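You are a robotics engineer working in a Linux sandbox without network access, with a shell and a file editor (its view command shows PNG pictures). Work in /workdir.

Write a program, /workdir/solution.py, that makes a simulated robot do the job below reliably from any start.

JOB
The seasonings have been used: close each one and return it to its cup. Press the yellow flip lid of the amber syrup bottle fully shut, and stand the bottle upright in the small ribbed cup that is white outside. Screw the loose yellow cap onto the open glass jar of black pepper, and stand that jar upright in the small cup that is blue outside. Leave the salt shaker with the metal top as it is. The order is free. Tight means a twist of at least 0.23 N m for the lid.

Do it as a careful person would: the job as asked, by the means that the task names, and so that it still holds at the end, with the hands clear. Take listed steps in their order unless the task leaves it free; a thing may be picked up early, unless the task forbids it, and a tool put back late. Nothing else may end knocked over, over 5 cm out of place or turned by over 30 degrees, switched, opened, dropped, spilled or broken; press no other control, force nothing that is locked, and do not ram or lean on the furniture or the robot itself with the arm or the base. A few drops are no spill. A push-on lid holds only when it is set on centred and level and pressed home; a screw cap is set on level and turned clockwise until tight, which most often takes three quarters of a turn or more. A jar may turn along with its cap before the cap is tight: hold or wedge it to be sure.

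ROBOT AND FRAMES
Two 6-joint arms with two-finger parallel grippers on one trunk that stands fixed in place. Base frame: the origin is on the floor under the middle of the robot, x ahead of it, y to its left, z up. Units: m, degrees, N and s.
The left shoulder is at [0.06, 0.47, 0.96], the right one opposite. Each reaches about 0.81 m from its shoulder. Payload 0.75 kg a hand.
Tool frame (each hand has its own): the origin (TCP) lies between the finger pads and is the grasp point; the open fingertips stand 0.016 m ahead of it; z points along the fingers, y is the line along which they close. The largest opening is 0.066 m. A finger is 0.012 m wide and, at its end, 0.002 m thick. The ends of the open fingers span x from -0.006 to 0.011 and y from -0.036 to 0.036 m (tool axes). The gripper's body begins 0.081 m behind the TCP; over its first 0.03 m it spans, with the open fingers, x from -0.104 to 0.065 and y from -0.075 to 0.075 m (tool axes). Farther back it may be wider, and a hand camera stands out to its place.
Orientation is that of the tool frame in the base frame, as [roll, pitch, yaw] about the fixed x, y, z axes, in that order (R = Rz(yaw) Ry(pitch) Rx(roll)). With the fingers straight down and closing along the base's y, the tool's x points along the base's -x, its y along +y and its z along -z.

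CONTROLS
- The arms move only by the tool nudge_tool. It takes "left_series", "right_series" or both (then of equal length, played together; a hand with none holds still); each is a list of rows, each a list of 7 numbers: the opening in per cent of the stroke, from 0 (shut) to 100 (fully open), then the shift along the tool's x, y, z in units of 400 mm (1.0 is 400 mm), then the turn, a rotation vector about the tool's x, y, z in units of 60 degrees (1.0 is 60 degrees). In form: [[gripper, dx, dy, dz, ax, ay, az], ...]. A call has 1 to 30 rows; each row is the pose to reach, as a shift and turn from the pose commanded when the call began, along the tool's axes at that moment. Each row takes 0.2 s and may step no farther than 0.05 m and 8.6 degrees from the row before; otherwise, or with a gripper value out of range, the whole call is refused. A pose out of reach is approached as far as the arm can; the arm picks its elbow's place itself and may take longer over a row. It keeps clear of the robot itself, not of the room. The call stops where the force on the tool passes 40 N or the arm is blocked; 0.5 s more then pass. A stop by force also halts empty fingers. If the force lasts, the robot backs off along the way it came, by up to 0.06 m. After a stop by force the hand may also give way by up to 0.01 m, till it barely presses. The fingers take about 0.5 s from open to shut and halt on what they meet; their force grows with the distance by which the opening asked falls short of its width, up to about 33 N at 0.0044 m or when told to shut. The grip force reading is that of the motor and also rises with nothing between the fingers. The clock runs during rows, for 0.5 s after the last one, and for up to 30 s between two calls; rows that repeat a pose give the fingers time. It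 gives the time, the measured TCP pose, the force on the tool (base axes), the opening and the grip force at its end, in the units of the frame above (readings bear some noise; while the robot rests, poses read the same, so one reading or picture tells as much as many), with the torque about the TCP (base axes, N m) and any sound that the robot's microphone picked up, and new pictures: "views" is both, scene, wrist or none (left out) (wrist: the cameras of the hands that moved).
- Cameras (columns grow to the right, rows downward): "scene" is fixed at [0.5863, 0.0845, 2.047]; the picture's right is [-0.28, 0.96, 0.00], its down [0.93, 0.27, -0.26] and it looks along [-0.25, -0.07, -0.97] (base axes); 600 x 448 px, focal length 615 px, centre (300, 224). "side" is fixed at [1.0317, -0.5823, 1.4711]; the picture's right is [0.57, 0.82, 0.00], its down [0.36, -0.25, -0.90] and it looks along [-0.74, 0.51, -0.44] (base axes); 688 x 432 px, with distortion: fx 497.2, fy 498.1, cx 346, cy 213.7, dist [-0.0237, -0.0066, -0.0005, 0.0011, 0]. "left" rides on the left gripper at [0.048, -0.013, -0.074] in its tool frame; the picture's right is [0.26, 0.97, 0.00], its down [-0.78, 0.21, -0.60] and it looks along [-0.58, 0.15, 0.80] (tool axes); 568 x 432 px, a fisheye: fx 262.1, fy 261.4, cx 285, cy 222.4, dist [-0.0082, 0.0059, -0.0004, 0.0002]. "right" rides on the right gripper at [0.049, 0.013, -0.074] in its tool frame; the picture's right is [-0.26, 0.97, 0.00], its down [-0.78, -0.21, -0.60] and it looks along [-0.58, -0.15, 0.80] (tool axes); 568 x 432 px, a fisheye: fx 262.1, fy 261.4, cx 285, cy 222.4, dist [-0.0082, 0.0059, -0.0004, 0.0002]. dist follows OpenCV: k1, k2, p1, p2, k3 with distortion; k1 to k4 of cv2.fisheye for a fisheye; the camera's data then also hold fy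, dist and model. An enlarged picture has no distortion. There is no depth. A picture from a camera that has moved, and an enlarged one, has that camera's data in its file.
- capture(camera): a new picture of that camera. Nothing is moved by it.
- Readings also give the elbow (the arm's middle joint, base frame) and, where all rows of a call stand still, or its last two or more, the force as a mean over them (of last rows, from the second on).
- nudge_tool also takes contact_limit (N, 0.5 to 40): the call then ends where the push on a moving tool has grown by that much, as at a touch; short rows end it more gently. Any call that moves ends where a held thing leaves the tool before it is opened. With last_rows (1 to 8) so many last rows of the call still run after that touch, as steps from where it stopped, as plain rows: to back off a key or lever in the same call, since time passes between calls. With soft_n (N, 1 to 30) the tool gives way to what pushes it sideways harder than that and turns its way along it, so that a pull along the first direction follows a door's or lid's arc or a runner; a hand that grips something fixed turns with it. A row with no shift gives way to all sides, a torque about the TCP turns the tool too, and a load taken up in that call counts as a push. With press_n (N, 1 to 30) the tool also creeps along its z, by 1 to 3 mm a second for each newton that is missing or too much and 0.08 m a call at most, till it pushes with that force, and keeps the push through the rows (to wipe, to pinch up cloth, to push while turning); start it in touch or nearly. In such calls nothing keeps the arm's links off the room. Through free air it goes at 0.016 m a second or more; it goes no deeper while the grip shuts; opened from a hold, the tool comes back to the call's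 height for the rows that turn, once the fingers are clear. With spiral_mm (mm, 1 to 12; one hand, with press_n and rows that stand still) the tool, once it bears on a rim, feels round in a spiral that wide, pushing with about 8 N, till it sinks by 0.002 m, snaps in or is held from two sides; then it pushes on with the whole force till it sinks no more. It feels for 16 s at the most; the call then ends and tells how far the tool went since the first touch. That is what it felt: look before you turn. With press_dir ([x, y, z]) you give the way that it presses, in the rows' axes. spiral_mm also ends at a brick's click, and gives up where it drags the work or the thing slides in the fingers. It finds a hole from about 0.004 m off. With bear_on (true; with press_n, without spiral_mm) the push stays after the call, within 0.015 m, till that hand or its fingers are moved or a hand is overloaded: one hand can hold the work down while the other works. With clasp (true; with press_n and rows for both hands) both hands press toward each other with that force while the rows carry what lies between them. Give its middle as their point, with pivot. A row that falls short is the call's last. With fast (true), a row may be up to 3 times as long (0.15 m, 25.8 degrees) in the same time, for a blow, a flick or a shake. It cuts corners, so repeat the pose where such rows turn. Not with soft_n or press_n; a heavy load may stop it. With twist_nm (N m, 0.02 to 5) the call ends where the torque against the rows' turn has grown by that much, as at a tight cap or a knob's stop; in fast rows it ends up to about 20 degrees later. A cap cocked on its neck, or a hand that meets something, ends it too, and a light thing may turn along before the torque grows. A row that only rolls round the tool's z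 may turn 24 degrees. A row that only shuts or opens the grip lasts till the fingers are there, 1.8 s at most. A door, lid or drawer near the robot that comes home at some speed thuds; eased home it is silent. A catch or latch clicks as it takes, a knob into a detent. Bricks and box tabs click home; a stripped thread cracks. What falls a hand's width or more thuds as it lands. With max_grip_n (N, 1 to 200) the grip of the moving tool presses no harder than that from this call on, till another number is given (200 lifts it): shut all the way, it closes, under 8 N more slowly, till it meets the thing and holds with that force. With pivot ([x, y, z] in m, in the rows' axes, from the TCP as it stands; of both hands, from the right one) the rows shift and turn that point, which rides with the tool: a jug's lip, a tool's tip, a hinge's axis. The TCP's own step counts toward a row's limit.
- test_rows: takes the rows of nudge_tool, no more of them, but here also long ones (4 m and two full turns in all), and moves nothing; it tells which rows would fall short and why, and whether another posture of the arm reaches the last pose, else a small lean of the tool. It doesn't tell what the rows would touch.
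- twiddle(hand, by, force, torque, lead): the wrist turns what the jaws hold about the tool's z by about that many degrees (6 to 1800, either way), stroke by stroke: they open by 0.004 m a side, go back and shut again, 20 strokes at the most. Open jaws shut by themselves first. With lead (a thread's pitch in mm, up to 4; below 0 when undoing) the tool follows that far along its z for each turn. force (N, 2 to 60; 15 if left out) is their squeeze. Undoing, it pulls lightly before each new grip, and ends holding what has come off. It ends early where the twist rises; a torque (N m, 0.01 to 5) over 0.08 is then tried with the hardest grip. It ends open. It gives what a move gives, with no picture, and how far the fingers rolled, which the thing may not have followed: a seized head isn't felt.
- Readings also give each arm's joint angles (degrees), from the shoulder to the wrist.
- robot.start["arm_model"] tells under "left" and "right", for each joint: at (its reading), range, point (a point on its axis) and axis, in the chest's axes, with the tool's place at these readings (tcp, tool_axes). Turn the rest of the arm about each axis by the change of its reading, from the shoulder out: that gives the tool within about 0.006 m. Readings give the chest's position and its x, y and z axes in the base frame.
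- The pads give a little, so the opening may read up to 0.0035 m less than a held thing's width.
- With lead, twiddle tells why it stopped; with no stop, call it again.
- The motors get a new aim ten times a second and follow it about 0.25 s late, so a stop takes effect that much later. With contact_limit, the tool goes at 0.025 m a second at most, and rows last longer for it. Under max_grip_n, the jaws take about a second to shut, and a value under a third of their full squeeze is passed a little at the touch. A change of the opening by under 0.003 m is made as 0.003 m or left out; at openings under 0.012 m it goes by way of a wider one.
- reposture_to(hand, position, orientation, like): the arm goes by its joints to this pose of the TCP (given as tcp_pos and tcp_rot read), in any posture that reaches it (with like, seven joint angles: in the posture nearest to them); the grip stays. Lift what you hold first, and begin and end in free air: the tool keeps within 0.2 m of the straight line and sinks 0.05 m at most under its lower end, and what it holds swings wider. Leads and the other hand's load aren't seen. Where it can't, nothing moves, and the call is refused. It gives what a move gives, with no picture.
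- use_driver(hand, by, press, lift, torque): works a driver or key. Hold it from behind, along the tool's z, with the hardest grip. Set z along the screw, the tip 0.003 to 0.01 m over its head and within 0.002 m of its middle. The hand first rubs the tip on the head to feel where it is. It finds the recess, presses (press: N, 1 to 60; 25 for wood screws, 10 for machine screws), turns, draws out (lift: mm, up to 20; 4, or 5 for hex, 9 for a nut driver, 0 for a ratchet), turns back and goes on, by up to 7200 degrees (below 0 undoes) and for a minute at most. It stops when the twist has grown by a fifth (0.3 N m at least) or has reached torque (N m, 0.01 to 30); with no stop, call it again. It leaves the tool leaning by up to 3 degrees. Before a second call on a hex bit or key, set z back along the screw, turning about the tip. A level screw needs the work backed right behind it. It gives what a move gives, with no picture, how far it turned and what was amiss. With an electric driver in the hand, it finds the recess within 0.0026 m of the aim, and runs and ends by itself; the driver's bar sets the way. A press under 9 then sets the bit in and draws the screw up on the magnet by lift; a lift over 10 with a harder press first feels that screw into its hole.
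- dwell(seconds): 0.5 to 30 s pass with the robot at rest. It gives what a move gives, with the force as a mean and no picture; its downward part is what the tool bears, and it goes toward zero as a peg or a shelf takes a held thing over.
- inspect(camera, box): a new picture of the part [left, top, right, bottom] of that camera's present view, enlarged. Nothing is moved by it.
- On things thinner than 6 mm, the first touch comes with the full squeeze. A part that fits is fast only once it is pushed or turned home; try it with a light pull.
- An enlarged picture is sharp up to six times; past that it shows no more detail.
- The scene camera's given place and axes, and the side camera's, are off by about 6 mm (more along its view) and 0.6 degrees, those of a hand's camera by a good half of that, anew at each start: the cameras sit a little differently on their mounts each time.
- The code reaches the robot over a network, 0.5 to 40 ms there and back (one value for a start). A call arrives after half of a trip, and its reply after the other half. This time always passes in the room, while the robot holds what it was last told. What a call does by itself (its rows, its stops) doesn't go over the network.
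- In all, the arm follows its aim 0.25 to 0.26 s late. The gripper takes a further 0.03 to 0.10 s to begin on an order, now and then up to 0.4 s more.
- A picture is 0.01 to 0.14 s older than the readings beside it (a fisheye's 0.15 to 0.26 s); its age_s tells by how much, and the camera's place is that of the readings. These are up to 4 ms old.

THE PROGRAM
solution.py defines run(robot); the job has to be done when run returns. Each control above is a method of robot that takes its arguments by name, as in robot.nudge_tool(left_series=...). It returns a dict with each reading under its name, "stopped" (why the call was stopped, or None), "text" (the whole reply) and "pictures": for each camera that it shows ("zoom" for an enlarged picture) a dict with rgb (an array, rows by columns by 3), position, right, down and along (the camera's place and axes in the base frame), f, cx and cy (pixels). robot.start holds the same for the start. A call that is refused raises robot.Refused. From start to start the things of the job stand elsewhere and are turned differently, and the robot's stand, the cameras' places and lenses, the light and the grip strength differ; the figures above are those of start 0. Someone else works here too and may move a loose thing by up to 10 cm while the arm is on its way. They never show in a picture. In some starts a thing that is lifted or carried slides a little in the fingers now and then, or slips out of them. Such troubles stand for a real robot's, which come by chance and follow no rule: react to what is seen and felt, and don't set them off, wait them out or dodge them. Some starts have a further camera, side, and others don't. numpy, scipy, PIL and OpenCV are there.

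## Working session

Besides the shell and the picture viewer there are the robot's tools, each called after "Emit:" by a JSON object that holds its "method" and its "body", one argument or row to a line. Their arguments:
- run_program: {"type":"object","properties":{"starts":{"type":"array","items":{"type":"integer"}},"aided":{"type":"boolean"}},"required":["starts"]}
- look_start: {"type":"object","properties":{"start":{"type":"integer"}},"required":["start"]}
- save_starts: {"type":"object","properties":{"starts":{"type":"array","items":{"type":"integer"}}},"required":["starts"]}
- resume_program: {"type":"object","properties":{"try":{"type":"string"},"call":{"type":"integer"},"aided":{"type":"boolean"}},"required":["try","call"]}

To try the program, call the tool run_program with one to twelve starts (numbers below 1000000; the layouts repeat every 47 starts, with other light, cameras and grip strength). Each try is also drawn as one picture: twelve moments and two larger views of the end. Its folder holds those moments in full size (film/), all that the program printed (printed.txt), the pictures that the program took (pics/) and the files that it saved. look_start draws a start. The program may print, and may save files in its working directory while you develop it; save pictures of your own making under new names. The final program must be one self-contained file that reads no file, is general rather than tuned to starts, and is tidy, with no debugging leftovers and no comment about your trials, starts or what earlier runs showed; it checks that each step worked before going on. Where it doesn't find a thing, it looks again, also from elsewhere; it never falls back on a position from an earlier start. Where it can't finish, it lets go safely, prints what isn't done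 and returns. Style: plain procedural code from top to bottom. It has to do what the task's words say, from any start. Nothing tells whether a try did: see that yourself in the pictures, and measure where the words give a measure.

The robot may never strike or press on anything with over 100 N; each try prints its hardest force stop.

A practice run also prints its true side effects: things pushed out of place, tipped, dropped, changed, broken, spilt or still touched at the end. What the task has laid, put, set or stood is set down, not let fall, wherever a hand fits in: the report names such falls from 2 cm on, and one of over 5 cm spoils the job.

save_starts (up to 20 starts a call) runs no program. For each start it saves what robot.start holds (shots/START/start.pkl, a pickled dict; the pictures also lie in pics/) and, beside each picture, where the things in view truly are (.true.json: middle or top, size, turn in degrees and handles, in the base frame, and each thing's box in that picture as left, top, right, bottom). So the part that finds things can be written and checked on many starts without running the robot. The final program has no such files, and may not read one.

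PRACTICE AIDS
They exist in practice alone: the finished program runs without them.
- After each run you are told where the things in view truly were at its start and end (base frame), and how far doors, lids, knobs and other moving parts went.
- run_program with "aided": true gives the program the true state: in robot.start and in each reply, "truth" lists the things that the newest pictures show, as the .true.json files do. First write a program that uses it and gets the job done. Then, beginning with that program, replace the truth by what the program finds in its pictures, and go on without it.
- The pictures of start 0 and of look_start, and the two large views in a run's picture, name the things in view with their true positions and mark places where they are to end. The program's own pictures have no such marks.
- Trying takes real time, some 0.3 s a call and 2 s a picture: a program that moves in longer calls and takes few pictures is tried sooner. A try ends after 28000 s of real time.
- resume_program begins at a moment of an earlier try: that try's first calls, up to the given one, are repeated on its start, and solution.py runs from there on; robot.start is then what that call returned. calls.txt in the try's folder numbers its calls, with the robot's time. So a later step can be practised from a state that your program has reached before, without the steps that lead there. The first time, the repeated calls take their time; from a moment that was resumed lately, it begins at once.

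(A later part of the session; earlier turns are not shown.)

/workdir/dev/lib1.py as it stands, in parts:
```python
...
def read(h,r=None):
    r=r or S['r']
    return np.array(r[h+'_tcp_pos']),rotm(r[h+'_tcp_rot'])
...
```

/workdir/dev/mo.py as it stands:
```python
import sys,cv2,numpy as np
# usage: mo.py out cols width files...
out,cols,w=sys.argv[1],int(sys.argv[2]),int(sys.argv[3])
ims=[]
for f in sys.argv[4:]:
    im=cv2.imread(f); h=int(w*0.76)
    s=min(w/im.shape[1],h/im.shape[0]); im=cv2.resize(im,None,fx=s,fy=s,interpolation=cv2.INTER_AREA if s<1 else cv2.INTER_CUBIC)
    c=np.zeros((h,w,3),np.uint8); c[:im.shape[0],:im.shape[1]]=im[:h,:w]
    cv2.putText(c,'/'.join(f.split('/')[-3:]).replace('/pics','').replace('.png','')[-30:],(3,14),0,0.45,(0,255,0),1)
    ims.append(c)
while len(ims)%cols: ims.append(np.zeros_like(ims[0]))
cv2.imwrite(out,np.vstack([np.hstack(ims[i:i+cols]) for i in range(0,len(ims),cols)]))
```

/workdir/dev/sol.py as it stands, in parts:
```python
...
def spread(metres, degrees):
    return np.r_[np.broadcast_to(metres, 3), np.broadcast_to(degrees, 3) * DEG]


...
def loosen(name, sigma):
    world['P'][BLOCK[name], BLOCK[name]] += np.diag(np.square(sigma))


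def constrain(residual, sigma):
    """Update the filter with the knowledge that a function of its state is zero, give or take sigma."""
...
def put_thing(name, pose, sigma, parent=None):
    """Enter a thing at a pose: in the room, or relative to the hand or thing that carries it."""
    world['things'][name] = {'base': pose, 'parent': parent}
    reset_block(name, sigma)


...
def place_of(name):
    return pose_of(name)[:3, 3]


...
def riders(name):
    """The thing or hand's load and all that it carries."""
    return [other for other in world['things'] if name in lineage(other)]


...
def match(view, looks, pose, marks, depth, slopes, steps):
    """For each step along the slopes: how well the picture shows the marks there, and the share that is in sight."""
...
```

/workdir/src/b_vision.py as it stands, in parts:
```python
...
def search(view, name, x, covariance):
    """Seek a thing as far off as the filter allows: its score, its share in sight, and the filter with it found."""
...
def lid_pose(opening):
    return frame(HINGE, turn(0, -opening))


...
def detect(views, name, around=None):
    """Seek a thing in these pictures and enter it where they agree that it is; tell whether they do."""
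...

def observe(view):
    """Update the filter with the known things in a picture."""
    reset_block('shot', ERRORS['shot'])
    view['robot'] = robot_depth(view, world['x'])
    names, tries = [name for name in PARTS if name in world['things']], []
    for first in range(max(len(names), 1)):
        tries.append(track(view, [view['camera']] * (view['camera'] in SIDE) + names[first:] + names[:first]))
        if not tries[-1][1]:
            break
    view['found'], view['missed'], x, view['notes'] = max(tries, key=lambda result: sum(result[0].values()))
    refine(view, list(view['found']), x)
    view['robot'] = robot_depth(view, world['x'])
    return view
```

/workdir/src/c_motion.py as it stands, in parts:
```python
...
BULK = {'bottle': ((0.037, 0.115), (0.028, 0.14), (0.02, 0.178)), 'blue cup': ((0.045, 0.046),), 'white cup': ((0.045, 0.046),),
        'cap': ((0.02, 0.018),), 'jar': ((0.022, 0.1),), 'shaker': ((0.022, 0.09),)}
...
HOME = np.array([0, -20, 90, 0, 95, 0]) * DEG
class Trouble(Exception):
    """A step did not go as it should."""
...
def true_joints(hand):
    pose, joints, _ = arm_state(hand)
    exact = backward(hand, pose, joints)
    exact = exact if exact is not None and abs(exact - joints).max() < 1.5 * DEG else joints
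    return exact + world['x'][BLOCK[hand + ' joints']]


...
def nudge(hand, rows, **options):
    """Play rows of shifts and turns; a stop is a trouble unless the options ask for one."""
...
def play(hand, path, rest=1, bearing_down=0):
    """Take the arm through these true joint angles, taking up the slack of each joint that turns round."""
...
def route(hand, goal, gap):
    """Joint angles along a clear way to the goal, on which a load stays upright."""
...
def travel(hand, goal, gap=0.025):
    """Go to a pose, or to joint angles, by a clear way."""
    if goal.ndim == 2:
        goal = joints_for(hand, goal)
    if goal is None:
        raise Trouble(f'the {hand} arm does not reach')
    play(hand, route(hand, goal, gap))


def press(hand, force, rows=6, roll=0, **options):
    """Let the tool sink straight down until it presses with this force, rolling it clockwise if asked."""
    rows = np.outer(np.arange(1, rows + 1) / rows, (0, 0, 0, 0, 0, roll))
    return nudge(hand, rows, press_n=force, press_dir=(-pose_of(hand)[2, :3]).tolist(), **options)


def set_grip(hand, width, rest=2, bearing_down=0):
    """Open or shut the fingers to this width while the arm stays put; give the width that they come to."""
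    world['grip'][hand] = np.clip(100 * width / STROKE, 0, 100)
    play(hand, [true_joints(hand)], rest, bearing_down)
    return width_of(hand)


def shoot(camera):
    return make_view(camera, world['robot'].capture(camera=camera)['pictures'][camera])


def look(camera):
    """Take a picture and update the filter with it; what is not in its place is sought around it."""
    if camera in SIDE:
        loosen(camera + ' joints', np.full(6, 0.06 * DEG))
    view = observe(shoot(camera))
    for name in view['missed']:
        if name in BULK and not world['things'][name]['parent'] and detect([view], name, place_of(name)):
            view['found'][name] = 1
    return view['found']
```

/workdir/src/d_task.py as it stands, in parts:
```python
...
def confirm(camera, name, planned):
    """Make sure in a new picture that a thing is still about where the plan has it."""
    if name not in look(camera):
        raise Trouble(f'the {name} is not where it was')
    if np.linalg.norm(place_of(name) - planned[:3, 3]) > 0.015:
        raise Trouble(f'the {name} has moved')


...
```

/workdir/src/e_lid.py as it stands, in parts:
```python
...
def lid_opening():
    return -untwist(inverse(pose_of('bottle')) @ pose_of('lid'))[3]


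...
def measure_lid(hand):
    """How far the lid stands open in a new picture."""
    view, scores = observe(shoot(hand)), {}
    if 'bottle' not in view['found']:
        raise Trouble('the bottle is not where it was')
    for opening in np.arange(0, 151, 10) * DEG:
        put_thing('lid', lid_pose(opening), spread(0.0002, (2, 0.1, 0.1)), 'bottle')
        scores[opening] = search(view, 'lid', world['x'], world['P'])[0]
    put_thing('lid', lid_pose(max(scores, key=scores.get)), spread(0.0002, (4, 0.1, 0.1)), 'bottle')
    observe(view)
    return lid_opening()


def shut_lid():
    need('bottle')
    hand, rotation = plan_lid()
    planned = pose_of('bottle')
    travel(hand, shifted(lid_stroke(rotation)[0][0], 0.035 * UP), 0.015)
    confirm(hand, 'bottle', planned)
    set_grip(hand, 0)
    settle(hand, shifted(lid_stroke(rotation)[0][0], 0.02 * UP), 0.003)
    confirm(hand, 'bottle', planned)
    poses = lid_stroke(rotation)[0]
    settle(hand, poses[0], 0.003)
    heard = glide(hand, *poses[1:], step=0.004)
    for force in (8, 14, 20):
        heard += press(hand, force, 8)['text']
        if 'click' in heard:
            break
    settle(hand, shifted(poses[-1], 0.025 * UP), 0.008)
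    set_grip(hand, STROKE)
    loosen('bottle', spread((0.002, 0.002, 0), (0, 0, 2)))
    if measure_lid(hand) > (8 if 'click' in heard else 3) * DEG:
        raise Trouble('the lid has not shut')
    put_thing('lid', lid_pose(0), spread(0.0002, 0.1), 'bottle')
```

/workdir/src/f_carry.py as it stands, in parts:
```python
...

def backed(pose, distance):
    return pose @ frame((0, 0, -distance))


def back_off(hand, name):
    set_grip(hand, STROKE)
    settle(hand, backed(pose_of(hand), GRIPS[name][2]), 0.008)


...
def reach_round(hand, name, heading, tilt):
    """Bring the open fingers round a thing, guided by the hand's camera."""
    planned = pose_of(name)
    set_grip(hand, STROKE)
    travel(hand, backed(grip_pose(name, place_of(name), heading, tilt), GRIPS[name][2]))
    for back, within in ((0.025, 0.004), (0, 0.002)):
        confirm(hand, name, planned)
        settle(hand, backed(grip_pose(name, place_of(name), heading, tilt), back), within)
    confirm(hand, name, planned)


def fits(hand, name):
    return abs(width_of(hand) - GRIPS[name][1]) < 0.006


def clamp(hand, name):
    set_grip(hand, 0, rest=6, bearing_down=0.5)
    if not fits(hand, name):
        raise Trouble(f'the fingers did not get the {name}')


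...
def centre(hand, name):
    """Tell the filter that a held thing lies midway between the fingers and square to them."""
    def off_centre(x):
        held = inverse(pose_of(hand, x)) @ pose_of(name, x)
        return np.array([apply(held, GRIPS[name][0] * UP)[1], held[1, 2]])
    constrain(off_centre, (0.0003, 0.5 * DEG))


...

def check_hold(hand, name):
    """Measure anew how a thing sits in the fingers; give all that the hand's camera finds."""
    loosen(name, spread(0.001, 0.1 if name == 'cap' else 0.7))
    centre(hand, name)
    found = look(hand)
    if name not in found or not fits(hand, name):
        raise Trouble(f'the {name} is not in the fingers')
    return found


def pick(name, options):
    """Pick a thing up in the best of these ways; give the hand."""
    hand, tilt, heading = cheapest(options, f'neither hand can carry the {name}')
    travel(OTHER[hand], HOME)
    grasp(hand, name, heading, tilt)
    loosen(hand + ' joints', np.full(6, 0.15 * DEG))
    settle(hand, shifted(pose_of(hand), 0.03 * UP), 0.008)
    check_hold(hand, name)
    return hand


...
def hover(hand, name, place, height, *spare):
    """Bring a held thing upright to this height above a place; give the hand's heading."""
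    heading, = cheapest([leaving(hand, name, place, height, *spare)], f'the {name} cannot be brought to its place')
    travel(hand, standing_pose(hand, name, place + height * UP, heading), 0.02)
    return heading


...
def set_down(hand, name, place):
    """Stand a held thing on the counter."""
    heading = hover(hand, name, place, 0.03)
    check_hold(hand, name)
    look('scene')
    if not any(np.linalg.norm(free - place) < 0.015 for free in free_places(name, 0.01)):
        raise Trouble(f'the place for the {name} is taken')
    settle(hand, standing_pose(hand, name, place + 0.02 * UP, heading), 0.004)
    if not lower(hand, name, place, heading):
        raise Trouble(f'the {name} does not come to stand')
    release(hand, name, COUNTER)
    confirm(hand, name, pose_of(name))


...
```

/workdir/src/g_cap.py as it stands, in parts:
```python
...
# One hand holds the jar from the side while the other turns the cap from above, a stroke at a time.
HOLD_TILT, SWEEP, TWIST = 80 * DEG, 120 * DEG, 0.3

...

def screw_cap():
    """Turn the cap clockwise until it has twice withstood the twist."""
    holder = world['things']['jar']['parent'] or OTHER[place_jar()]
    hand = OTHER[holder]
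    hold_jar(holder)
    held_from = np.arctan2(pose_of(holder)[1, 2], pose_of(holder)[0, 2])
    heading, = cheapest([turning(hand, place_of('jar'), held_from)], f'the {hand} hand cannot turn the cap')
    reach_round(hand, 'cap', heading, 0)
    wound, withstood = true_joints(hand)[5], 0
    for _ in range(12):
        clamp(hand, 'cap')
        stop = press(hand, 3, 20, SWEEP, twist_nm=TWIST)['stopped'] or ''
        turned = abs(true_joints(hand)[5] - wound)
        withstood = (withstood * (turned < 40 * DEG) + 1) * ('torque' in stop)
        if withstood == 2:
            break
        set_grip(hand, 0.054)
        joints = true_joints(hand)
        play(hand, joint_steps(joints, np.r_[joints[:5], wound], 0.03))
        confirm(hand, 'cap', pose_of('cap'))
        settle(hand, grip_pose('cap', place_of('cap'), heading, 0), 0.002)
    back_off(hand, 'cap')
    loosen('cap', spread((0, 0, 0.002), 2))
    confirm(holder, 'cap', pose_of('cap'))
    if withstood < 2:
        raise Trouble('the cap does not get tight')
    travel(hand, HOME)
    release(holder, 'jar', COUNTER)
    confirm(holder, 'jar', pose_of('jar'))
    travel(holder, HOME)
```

```bash
cd /workdir; grep -n "" runs/022_start0/log.txt | awk -F'[][]' '$2>=33 && $2<=60' | cut -d: -f2- | cut -c1-220; echo; awk -F'[][]' '$2>=23 && $2<=27' runs/022_start31/log.txt | cut -c1-260 | tail -8; python dev/mo.py /tmp/m.png 3 640 runs/022_start0/o_050* runs/022_start0/o_054* runs/022_start0/o_104* runs/022_start31/o_026* runs/022_start40/o_026* runs/022_start0/o_035*
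```

```text
[33] nudge r 6  (484.1 -63.8 1122.2) F (-14 -13 -8) Mz -0.01 j6 -7 w0.0 
[34] nudge r 3  (484.0 -64.0 1121.9) F (-4 -2 -3) Mz -0.04 j6 -7 w66.0 
[34] >> measure_lid right
[35] LOOK 35 right right .76/.8 bottle .71/.6 lid .01/.8 blue .83/1.0 cap .96/1.0 jar .59/1.0 | err  bo(6.4 0.9) ca(6.2 3.2) bl(5.4 3.7) wh(7.7 0.1) ja(6.3 2.4) sh(9.1 -1.2) 
[35] LOOK 35 right right .77/1.0 bottle .91/.5 lid .68/.9 blue .83/1.0 cap .96/1.0 jar .59/1.0 | err  bo(6.0 0.7) ca(6.3 3.2) bl(5.5 3.6) wh(7.8 0.0) ja(6.3 2.3) sh(9.2 -1.2) 
[35]    = -1.7331849313637193
[35] STEP bottle
[35] CHECKPOINT bottle_35
[36] nudge l 2  (351.9 471.5 1178.8) F (-10 1 -12) Mz -0.02 j6 0 w66.0 
[36] >> grasp right bottle 45 40
[36] >> reach_round right bottle 45 40
[37] nudge r 3  (484.3 -64.3 1121.8) F (-3 -1 -2) Mz -0.02 j6 -7 w66.0 
[38] nudge r 4  (458.7 -78.2 1116.3) F (0 -0 -8) Mz 0.04 j6 -6 w66.0 
[39] LOOK 39 right right .80/1.0 bottle .89/.7 lid .63/.9 blue .97/.4 cap .95/1.0 jar .60/1.0 white .79/.4 | err  bo(5.8 0.4) ca(6.4 3.2) bl(5.5 3.6) wh(7.9 -0.1) ja(6.4 2.3) sh(9.4 -1.4) 
[40] nudge r 6  (468.6 -65.5 1104.1) F (-12 -14 -6) Mz -0.04 j6 -6 w66.0 
[41] LOOK 41 right right .79/1.0 bottle .89/.6 lid .71/.9 blue .94/.5 cap .92/1.0 jar .57/1.0 | err  bo(5.9 0.3) ca(6.4 3.2) bl(5.5 3.6) wh(8.0 -0.1) ja(6.4 2.3) sh(9.4 -1.4) 
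[42] nudge r 6  (481.2 -51.9 1085.5) F (-14 -13 -6) Mz -0.03 j6 -5 w66.0 
[43] nudge r 3  (481.4 -52.0 1085.5) F (4 4 4) Mz -0.04 j6 -5 w66.0 
[44] nudge r 3  (481.0 -52.6 1077.0) F (10 11 7) Mz -0.03 j6 -6 w66.0 
[45] nudge r 3  (479.8 -53.0 1078.2) F (-6 -5 -6) Mz -0.04 j6 -6 w66.0 
[46] nudge r 3  (480.6 -53.5 1078.5) F (-0 1 -2) Mz 0.0 j6 -6 w66.0 
[47] LOOK 47 right right .79/1.0 bottle .87/.7 lid .79/.9 blue .63/.3 cap .95/1.0 jar .58/.8 | err  bo(5.9 0.3) ca(6.4 3.1) bl(5.6 3.6) wh(8.0 -0.2) ja(6.4 2.3) sh(9.5 -1.5) 
[48] nudge r 7  (481.1 -53.7 1078.7) F (-4 -4 0) Mz 0.0 j6 -6 w37.5 
[49] nudge r 6  (481.5 -53.2 1102.9) F (-18 -16 -14) Mz -0.03 j6 -6 w37.5 
[50] LOOK 50 right right .76/.6 bottle .30/.5 lid .62/.8 blue .94/.5 cap .93/1.0 jar .62/1.0 | err  ca(6.5 3.1) bl(5.6 3.5) wh(8.1 -0.2) ja(6.5 2.3) sh(9.5 -1.5)  HELD bottle(-4 5 -2) tilt 0/5
[50] PRINT Starting afresh: the bottle is not in the fingers
[50] >> free_hands
[51] nudge l 3  (352.2 470.1 1179.8) F (-4 -1 -6) Mz 0.0 j6 0 w66.0 
[52] nudge l 2  (352.2 470.3 1179.0) F (12 0 11) Mz -0.01 j6 0 w66.0 
[52] >> park right bottle
[52] >> set_down right bottle
[52] >> hover right bottle 2
[53] nudge r 2  (485.6 -60.0 1099.0) F (20 20 5) Mz 0.01 j6 -5 w37.5 
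[54] LOOK 54 right right .71/.6 bottle .34/.5 lid .64/.8 blue .94/.4 cap .95/1.0 jar .62/.9 | err  ca(6.5 3.1) bl(5.6 3.5) wh(8.1 -0.2) ja(6.5 2.3) sh(9.6 -1.5)  HELD bottle(-4 5 -2) tilt 1/6
[54] PRINT Starting afresh: the bottle is not in the fingers
[54] >> free_hands
[55] nudge l 3  (352.9 470.8 1178.7) F (2 -1 -2) Mz 0.06 j6 0 w66.0 
[56] nudge l 2  (351.1 470.9 1178.6) F (11 1 8) Mz -0.05 j6 0 w66.0 
[56] >> park right bottle
[56] >> set_down right bottle
[56] >> hover right bottle 2
[57] nudge r 2  (482.3 -63.8 1110.0) F (20 18 6) Mz -0.02 j6 -5 w37.5 
[58] LOOK 58 right right .67/.6 bottle .37/.5 lid .61/.8 blue .94/.6 cap .96/1.0 jar .62/1.0 | err  ca(6.6 3.0) bl(5.6 3.4) wh(8.2 -0.2) ja(6.5 2.2) sh(9.6 -1.5)  HELD bottle(-3 6 -2) tilt 0/5
[58] PRINT Starting afresh: the bottle is not in the fingers
[58] >> free_hands
[59] nudge l 3  (351.5 470.9 1178.4) F (8 0 10) Mz 0.02 j6 0 w66.0 
[60] nudge l 2  (348.9 470.9 1180.2) F (12 -0 10) Mz -0.04 j6 0 w66.0 
[60] >> park right bottle
[60] >> set_down right bottle
[60] >> hover right bottle 2

[23] STEP lid
[23] CHECKPOINT lid_23
[24] nudge r 24  (568.3 -25.7 1150.3) F (-18 -12 -5) Mz 0.37 j6 -69 w66.0 
[25] nudge r 2  (569.5 -7.2 1149.2) F (-19 -14 -4) Mz 0.38 j6 -74 w66.0 
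[26] LOOK 26 right right .92/1.0 lid .86/.9 blue .75/.5 | err  bo(1.9 5.4) ca(-1.7 7.8) bl(-3.0 8.4) wh(2.4 4.8) ja(-0.2 5.8) sh(3.9 3.9) 
[26] PRINT Starting afresh: the bottle is not where it was
[26] >> free_hands
[27] nudge l 3  (341.2 479.5 1176.5) F (2 0 0) Mz 0.01 j6 0 w66.0 
```

View /tmp/m.png

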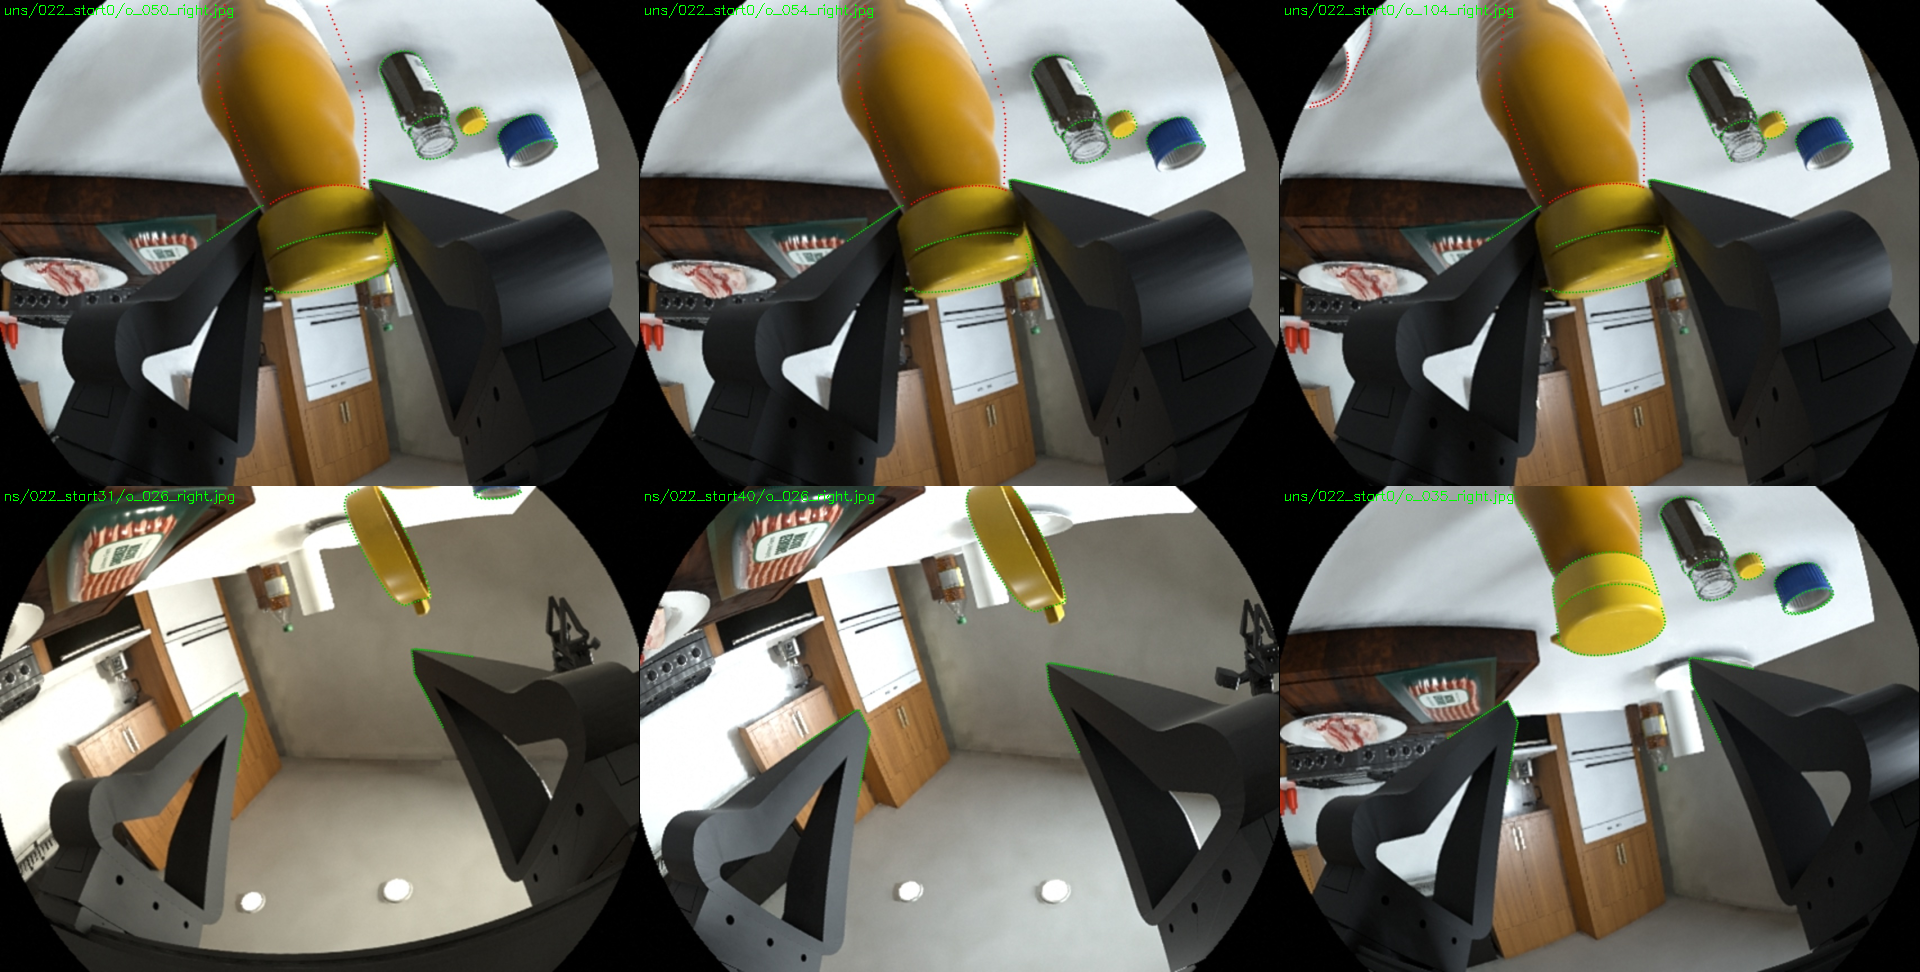

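```bash
cd /workdir; cat > dev/q6.py <<'EOF'
import sys,re
d,a,b=sys.argv[1],int(sys.argv[2]),int(sys.argv[3])
for l in open(f'/workdir/runs/{d}/log.txt'):
    m=re.match(r'\[(\d+)\]',l)
    if m and a<=int(m[1])<=b and 'CHECKPOINT' not in l:
        l=re.sub(r'\| err.*?(?= HELD|$)','',l.rstrip()) if len(sys.argv)<5 else l.rstrip()
        print(re.sub(' +',' ',re.sub(r'LOOK \d+','L',l.replace('nudge ','')))[:230])
EOF
python dev/q6.py 022_start40 167 264
```

```text
[167] l 18 (383.3 138.6 1067.5) F (19 -17 9) Mz -0.04 j6 -3 w37.2
[168] L left left .97/.6 bottle .89/1.0 lid .10/.3 blue .87/.8 cap .99/.7 jar .60/.7 HELD cap(-0 2 1) tilt 0/0
[168] >> grasp right jar 62 80
[168] >> reach_round right jar 62 80
[169] r 3 (345.7 -471.5 1173.2) F (8 -2 9) Mz 0.03 j6 2 w66.0
[170] r 24 (450.2 -12.2 1017.0) F (0 1 7) Mz 0.04 j6 0 w66.0
[171] r 7 (354.1 84.5 983.1) F (1 2 6) Mz -0.02 j6 2 w66.0
[172] L right right .92/1.0 blue .82/.5 cap .87/.8 jar .56/1.0 HELD cap(-1 0 2) tilt 0/0
[173] r 6 (367.5 110.5 977.7) F (-8 -15 2) Mz 0.06 j6 2 w66.0
[174] L right right .93/1.0 blue .75/.5 cap .89/.8 jar .48/1.0 HELD cap(-1 0 2) tilt 0/0
[175] r 6 (379.0 133.8 975.3) F (-10 -16 2) Mz -0.05 j6 2 w66.0
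[176] r 3 (380.4 133.5 976.6) F (-1 -4 2) Mz 0.03 j6 2 w66.0
[177] L right right .93/1.0 blue .68/.4 cap .91/.8 jar .51/1.0 HELD cap(-1 0 2) tilt 0/0
[178] r 7 (380.5 134.2 976.8) F (-6 -9 5) Mz -0.02 j6 3 w41.3
[179] l 5 (383.9 136.8 1052.7) F (4 -4 7) Mz 0.07 j6 -3 w37.2
[180] L left left .94/.6 bottle .90/1.0 blue .83/.7 cap .99/.7 jar .61/.6 HELD jar(-0 -0 -0) tilt 0/0 HELD cap(-1 1 2) tilt 0/0
[181] L right right .87/.5 blue .66/.4 cap .91/.5 jar .56/.9 HELD jar(-0 -0 -0) tilt 0/0 HELD cap(-1 1 2) tilt 0/0
[182] l 3 (384.1 138.0 1042.4) F (6 -7 7) Mz -0.02 j6 -3 w37.2
[183] L left left .95/.6 bottle .88/.9 blue .82/.7 cap .99/.7 jar .59/.4 HELD jar(-0 -0 -0) tilt 0/0 HELD cap(-1 1 1) tilt 1/1
[184] L right right .88/.5 blue .70/.4 cap .88/.4 jar .57/.9 HELD jar(-0 -0 -0) tilt 0/0 HELD cap(-1 1 0) tilt 1/1
[185] l 3 (384.4 138.6 1035.6) F (7 -8 7) Mz 0.03 j6 -3 w37.2
[186] l 3 (384.9 138.1 1034.8) F (1 -1 1) Mz 0.03 j6 -3 w37.2
[187] l 3 (384.3 138.0 1035.0) F (-7 7 -6) Mz 0.05 j6 -3 w37.2
[188] L left left .95/.6 bottle .83/.8 blue .85/.6 cap .99/.7 jar .65/.5 HELD jar(0 -0 -0) tilt 0/0 HELD cap(-1 1 1) tilt 1/1
[189] L right right .90/.5 blue .68/.4 cap .88/.4 jar .58/.9 HELD jar(0 -0 -0) tilt 0/0 HELD cap(-0 1 0) tilt 1/1
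[190] l 5 (384.4 138.2 1031.6) F (14 -14 12) Mz 0.0 j6 -3 w37.2
[191] l 6 press_n=3 (384.4 138.4 1031.6) F (13 -13 10) Mz 0.05 j6 -3 w37.2
[192] l 6 press_n=4 (384.1 138.8 1023.1) F (9 -9 7) Mz -0.03 j6 -3 w37.2
[193] L left left .93/.6 bottle .85/.8 blue .86/.5 cap .99/.4 jar .68/.4 HELD jar(0 0 -0) tilt 0/0 HELD cap(-1 1 1) tilt 1/0
[194] L right right .88/.5 blue .67/.4 cap .87/.4 jar .48/.8 HELD jar(0 0 -0) tilt 0/0 HELD cap(-0 0 1) tilt 1/0
[195] l 3 (384.3 139.2 1021.3) F (12 -12 4) Mz -0.02 j6 -3 w66.0
[196] l 7 (382.6 140.9 1055.9) F (-7 9 -10) Mz 0.02 j6 -4 w66.0
[197] L right right .88/.5 blue .67/.4 cap .88/.6 jar .50/.7 HELD jar(1 0 -1) tilt 0/0 HELD cap(-0 -0 -1) tilt 0/0
[197] STEP cap
[197] >> reach_round left cap 52
[198] l 3 (382.5 141.7 1057.2) F (1 -1 -4) Mz -0.01 j6 -4 w66.0
[199] l 20 (383.6 138.8 1068.5) F (-6 8 -2) Mz -0.04 j6 93 w66.0
[200] L left left .96/1.0 blue .87/1.0 cap .97/.7 HELD jar(-0 -1 -1) tilt 0/0 HELD cap(-1 -1 -1) tilt 0/0
[201] l 5 (383.6 137.9 1050.8) F (1 -3 7) Mz 0.05 j6 93 w66.0
[202] L left left .96/1.0 blue .87/1.0 cap .96/.7 HELD jar(-0 -0 -0) tilt 0/0 HELD cap(-1 -0 -0) tilt 0/0
[203] l 6 (383.7 139.4 1022.2) F (14 -13 7) Mz 0.03 j6 93 w66.0
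[204] L left left .96/1.0 blue .86/1.0 cap .96/.7 jar .43/.3 HELD jar(-0 -1 -0) tilt 0/0 HELD cap(-1 -0 -0) tilt 0/0
[205] l 7 (383.6 139.5 1022.0) F (6 -6 8) Mz -0.04 j6 93 w37.2
[206] l 20 press_n=3 twist_nm=0.3 (384.2 140.0 1020.4) F (-0 2 7) Mz 0.05 j6 -26 w37.2
[207] l 3 (384.3 140.0 1019.0) F (7 -6 4) Mz 0.01 j6 -26 w54.2
[208] l 17 (383.2 139.9 1017.4) F (7 -7 4) Mz -0.04 j6 92 w54.2
[209] L left left .88/1.0 blue .84/.9 cap .92/.8 jar .46/.3 HELD jar(0 0 -0) tilt 0/0 HELD cap(0 1 2) tilt 1/0
[210] l 3 (383.0 140.5 1020.2) F (-6 6 -8) Mz -0.03 j6 93 w54.2
[211] l 3 (383.6 138.6 1022.4) F (-1 0 -3) Mz 0.01 j6 93 w54.2
[212] l 7 (383.6 138.6 1022.6) F (-7 8 0) Mz -0.03 j6 93 w37.7
[213] l 20 press_n=3 twist_nm=0.3 (385.0 140.6 1021.3) F (1 1 10) Mz 0.07 j6 -25 w37.7
[214] l 3 (384.4 138.8 1018.3) F (7 -7 4) Mz 0.02 j6 -26 w53.8
[215] l 17 (382.8 138.7 1017.6) F (1 0 0) Mz -0.03 j6 92 w53.8
[216] L left left .85/1.0 blue .84/.9 cap .94/.7 jar .48/.3 HELD jar(0 -0 -0) tilt 0/0 HELD cap(0 -0 2) tilt 1/0
[217] l 3 (383.2 138.7 1019.8) F (-14 15 -7) Mz -0.03 j6 93 w53.8
[218] l 3 (384.1 138.5 1021.0) F (-8 8 -8) Mz 0.01 j6 93 w53.8
[219] l 7 (384.2 138.4 1021.1) F (-5 4 1) Mz -0.05 j6 93 w37.7
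[220] l 20 press_n=3 twist_nm=0.3 (383.7 138.8 1020.9) F (-5 5 -0) Mz -0.32 j6 71 w37.7 stopped in row 5 (left hand): the torque grew by the amount asked;
[221] l 3 (383.9 139.0 1021.0) F (2 -1 -4) Mz -0.04 j6 72 w53.5
[222] l 4 (384.0 139.2 1021.5) F (3 -2 -2) Mz -0.03 j6 93 w53.5
[223] L left left .89/1.0 blue .84/1.0 cap .91/.8 jar .44/.3 HELD jar(-0 -0 -1) tilt 0/0 HELD cap(-0 0 2) tilt 1/0
[224] l 7 (384.4 139.2 1022.2) F (-3 2 -0) Mz -0.04 j6 93 w37.4
[225] l 20 press_n=3 twist_nm=0.3 (383.6 138.8 1022.0) F (-6 6 -1) Mz -0.38 j6 90 w37.2 stopped in row 3 (left hand): the torque grew by the amount asked;
[226] l 3 (383.9 139.1 1022.2) F (0 1 -5) Mz -0.05 j6 91 w66.0
[227] l 7 (383.5 139.6 1065.4) F (-15 15 -10) Mz 0.04 j6 91 w66.0
[228] L right right .87/.5 blue .68/.4 cap .80/.6 jar .52/.7 HELD jar(0 1 -1) tilt 0/0 HELD cap(0 1 1) tilt 1/0
[229] l 23 (344.7 474.1 1179.7) F (11 -2 12) Mz 0.08 j6 -4 w66.0
[229] >> release right jar 52
[230] r 3 (382.5 135.2 977.2) F (2 3 -0) Mz -0.01 j6 3 w66.0
[231] r 9 (356.8 87.4 983.5) F (9 16 -7) Mz -0.06 j6 3 w66.0
[232] L right right .92/1.0 blue .79/.5 cap .46/.5 jar .72/.8 HELD cap(-1 -1 1) tilt 1/0
[233] r 24 (443.8 -389.0 1135.4) F (4 2 -5) Mz -0.05 j6 1 w66.0
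[234] r 7 (342.1 -471.7 1179.2) F (2 1 -8) Mz -0.09 j6 2 w66.0
[234] STEP jar
[235] r 2 (342.3 -470.4 1178.4) F (1 -1 7) Mz 0.05 j6 2 w66.0
[235] >> grasp left jar -46 30
[235] >> reach_round left jar -46 30
[236] l 3 (344.3 475.2 1179.0) F (8 0 4) Mz -0.01 j6 -4 w66.0
[237] l 24 (362.5 159.6 1029.4) F (2 -1 7) Mz 0.0 j6 -3 w66.0
[238] L left left .96/1.0 bottle .79/.8 lid .75/.8 blue .64/.3 cap .97/.8 jar .57/.7 HELD cap(-1 1 1) tilt 0/0
[239] l 6 (371.7 148.1 999.6) F (-1 -1 6) Mz -0.02 j6 -3 w66.0
[240] L left left .98/1.0 bottle .79/.6 lid .79/.8 cap .95/1.0 jar .58/.7 HELD cap(-0 0 1) tilt 0/0
[241] l 5 (382.1 140.2 978.3) F (-9 7 -0) Mz -0.04 j6 -4 w66.0
[242] l 3 (384.5 138.9 979.8) F (3 -3 2) Mz -0.04 j6 -4 w66.0
[243] L left left .98/1.0 bottle .70/.4 lid .76/.8 cap .90/1.0 jar .59/.7 HELD cap(-0 0 0) tilt 0/0
[244] l 7 (384.8 139.3 979.6) F (0 1 3) Mz 0.01 j6 -3 w42.2
[245] l 6 (385.3 139.8 1004.3) F (1 -0 -12) Mz 0.04 j6 -3 w42.2
[246] L left left .94/.5 bottle .43/.3 lid .79/.8 cap .94/.9 jar .56/.5 HELD jar(-1 1 -1) tilt 1/1 HELD cap(-0 0 1) tilt 1/1
[246] >> hover left jar 4
[247] l 21 (461.7 357.7 1054.2) F (-13 2 -6) Mz 0.0 j6 -4 w42.2
[248] L left left .88/.5 blue .89/.7 cap .96/.9 jar .56/.5 HELD jar(0 1 0) tilt 1/1 HELD cap(1 1 1) tilt 1/1
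[249] L scene bottle .91/.8 lid .75/1.0 blue .89/.6 white .79/1.0 shaker .46/1.0 HELD jar(1 1 -1) tilt 1/1 HELD cap(1 1 1) tilt 1/1
[250] l 4 (465.9 359.1 1041.4) F (3 0 6) Mz 0.0 j6 -3 w42.2
[251] l 3 (462.5 357.1 1039.8) F (-3 3 -7) Mz -0.02 j6 -2 w42.2
[252] L left left .90/.5 blue .86/.7 cap .96/.9 jar .57/.5 HELD jar(1 1 -0) tilt 1/1 HELD cap(2 1 0) tilt 1/1
[253] L scene bottle .91/.8 lid .75/1.0 blue .88/.5 white .79/1.0 shaker .47/1.0 HELD jar(1 1 -0) tilt 1/1 HELD cap(2 1 0) tilt 1/1
[253] >> lower left jar -16
[254] l 13 (464.3 356.0 993.9) F (2 0 6) Mz -0.02 j6 -4 w42.2
[255] l 6 press_n=3 (466.6 355.5 987.1) F (6 -2 14) Mz -0.04 j6 -4 w42.2
[256] l 6 press_n=3 (466.9 355.4 987.1) F (5 -2 14) Mz -0.01 j6 -4 w42.2
[256] >> release left jar 53
[257] l 3 (465.1 356.1 984.5) F (6 -2 3) Mz -0.01 j6 -4 w66.0
[258] l 9 (434.6 365.7 1026.5) F (1 -0 -9) Mz 0.01 j6 -3 w66.0
[259] L left left .96/1.0 blue .91/.8 cap .97/.9 jar .33/.3 HELD cap(-0 1 0) tilt 0/0
[260] l 12 (348.5 472.7 1179.5) F (1 -1 -8) Mz 0.07 j6 -4 w66.0
[260] >> free_hands
[261] l 3 (347.4 472.6 1179.8) F (-3 0 -9) Mz -0.03 j6 -4 w66.0
[262] l 2 (350.3 472.9 1178.4) F (0 -1 5) Mz 0.0 j6 -4 w66.0
[263] r 3 (342.6 -470.5 1176.0) F (-0 0 -6) Mz -0.03 j6 2 w66.0
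[264] r 2 (345.0 -469.6 1174.8) F (-6 -1 -3) Mz 0.03 j6 2 w66.0
[264] PRINT Not done: the bottle's lid is not shut
[264] PRINT Not done: the bottle is not in the white cup
```

```bash
cd /workdir; python - <<'EOF'
def sub(p,*pairs):
    p='/workdir/src/'+p; s=open(p).read()
    for a,b in pairs:
        if isinstance(a,tuple): a=s[s.index(a[0]):s.index(a[1]) if a[1] else None]
        assert a in s,(p,a); s=s.replace(a,b)
    open(p,'w').write(s)
open('/workdir/dev/ed.py','w').write('''def sub(p,*pairs):
    p='/workdir/src/'+p; s=open(p).read()
    for a,b in pairs:
        if isinstance(a,tuple):
            i=s.index(a[0]); a=s[i:s.index(a[1],i+1) if a[1] else None]
        assert a in s,(p,a); s=s.replace(a,b)
    open(p,'w').write(s)
''')
sub('c_motion.py',
(("def look(camera)",None),'''def look(camera, view=None):
    """Update the filter with a new picture and give what it shows; what is not in its place is sought around it."""
    if camera in SIDE:
        loosen(camera + ' joints', np.full(6, 0.06 * DEG))
    view = observe(view or shoot(camera))
    for name in view['missed']:
        if name in BULK and not world['things'][name]['parent'] and detect([view], name, place_of(name)):
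            view['found'][name] = 1
    return view['found']
'''),
("    play(hand, route(hand, goal, gap))","    if abs(goal - true_joints(hand)).max() > 2.5 * DEG or goal is not HOME:\n        play(hand, route(hand, goal, gap))"))
sub('d_task.py',
("    if name not in look(camera):\n        raise Trouble(f'the {name} is not where it was')","    if not set(riders(name)) & set(look(camera)):\n        raise Trouble(f'the {name} is not where it was')"))
sub('e_lid.py',
('''    view, scores = observe(shoot(hand)), {}
    if 'bottle' not in view['found']:
        raise Trouble('the bottle is not where it was')
''','''    del world['things']['lid']
    view, scores = observe(shoot(hand)), {}
'''),
('''    observe(view)
    return lid_opening()''','''    if 'lid' not in observe(view)['found']:
        raise Trouble('the bottle is not where it was')
    return lid_opening()'''),
("    put_thing('lid', lid_pose(0), spread(0.0002, 0.1), 'bottle')","    put_thing('lid', lid_pose(0), spread(0.0002, 0.1), 'bottle')\n"))
sub('f_carry.py',
("BACK" if 0 else "def backed(pose","# How far each thing may hang askew between the pads (degrees).\nASKEW = {'bottle': 5, 'jar': 1, 'cap': 0.5}\n\n\ndef backed(pose"),
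("    set_grip(hand, STROKE)\n    travel(hand, backed(","    travel(hand, backed("),
("constrain(off_centre, (0.0003, 0.5 * DEG))","constrain(off_centre, (0.0003, ASKEW[name] * DEG))"),
(("def check_hold(","def pick("),'''def measure_hold(hand, name):
    """Measure anew how a thing sits in the fingers, where it may have slid or swung; give what the camera shows."""
    view = observe(shoot(hand))
    x, covariance, best = world['x'], world['P'], (-1,)
    for doubt, handicap in ((spread(0.001, ASKEW[name] / 5), 0), (spread(0.005, ASKEW[name] / 5), 0.06), (spread(0.005, 5), 0.12)):
        world['x'], world['P'] = x, covariance.copy()
        loosen(name, doubt)
        centre(hand, name)
        score = search(view, name, world['x'], world['P'])[0] - handicap
        view['notes'].append(f'{score:.2f}')
        best = max(best, (score, world['x'], world['P']), key=lambda trial: trial[0])
    world['x'], world['P'] = best[1:]
    return look(hand, view)


def check_hold(hand, name):
    found = measure_hold(hand, name) if fits(hand, name) else {}
    if name not in found:
        raise Trouble(f'the {name} has slipped')
    return found


'''),
("    loosen(hand + ' joints', np.full(6, 0.15 * DEG))\n","    loosen(hand + ' joints', np.full(6, 0.15 * DEG))\n    loosen(name, spread(0.0005, ASKEW[name] / 3))\n"),
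('''    heading = hover(hand, name, place, 0.03)
    check_hold(hand, name)
''','''    heading = hover(hand, name, place, 0.03)
    measure_hold(hand, name)
'''),
)
sub('g_cap.py',
("HOLD_TILT, SWEEP, TWIST = 80 * DEG, 120 * DEG, 0.3","HOLD_TILT, SWEEP = 80 * DEG, 120 * DEG\nSNUG, TIGHT = 0.2, 0.42"),
(("def screw_cap","    holder = world['things']['jar']['parent'] or"),'''def tighten(hand):
    """Wind the gripped cap on by small steps; tell whether the twist got well past tight."""
    for _ in range(20):
        twist_now = nudge(hand, [np.array([0, 0, 0, 0, 0, 2.5 * DEG])] * 3)[hand + '_moment'][2]
        if twist_now > TIGHT:
            return True
    return False


def screw_cap():
    """Turn the cap clockwise, stroke by stroke, until it is snug, and then tighten it."""
'''),
(("    wound, withstood","        set_grip(hand, 0.054)"),'''    wound, snug, tight = true_joints(hand)[5], False, False
    for _ in range(12):
        clamp(hand, 'cap')
        tight = snug and tighten(hand)
        if tight:
            break
        if not snug:
            reply = press(hand, 3, 20, SWEEP, twist_nm=SNUG)
        snug = not snug and ('torque' in (reply['stopped'] or '') or reply[hand + '_moment'][2] > SNUG)
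'''),
("    if withstood < 2:","    if not tight:"))
EOF
grep -n "def observe" -A16 src/b_vision.py
```

```text
372:def observe(view):
373-    """Update the filter with the known things in a picture."""
374-    reset_block('shot', ERRORS['shot'])
375-    view['robot'] = robot_depth(view, world['x'])
376-    names, tries = [name for name in PARTS if name in world['things']], []
377-    for first in range(max(len(names), 1)):
378-        tries.append(track(view, [view['camera']] * (view['camera'] in SIDE) + names[first:] + names[:first]))
379-        if not tries[-1][1]:
380-            break
381-    view['found'], view['missed'], x, view['notes'] = max(tries, key=lambda result: sum(result[0].values()))
382-    refine(view, list(view['found']), x)
383-    view['robot'] = robot_depth(view, world['x'])
384-    return view
```

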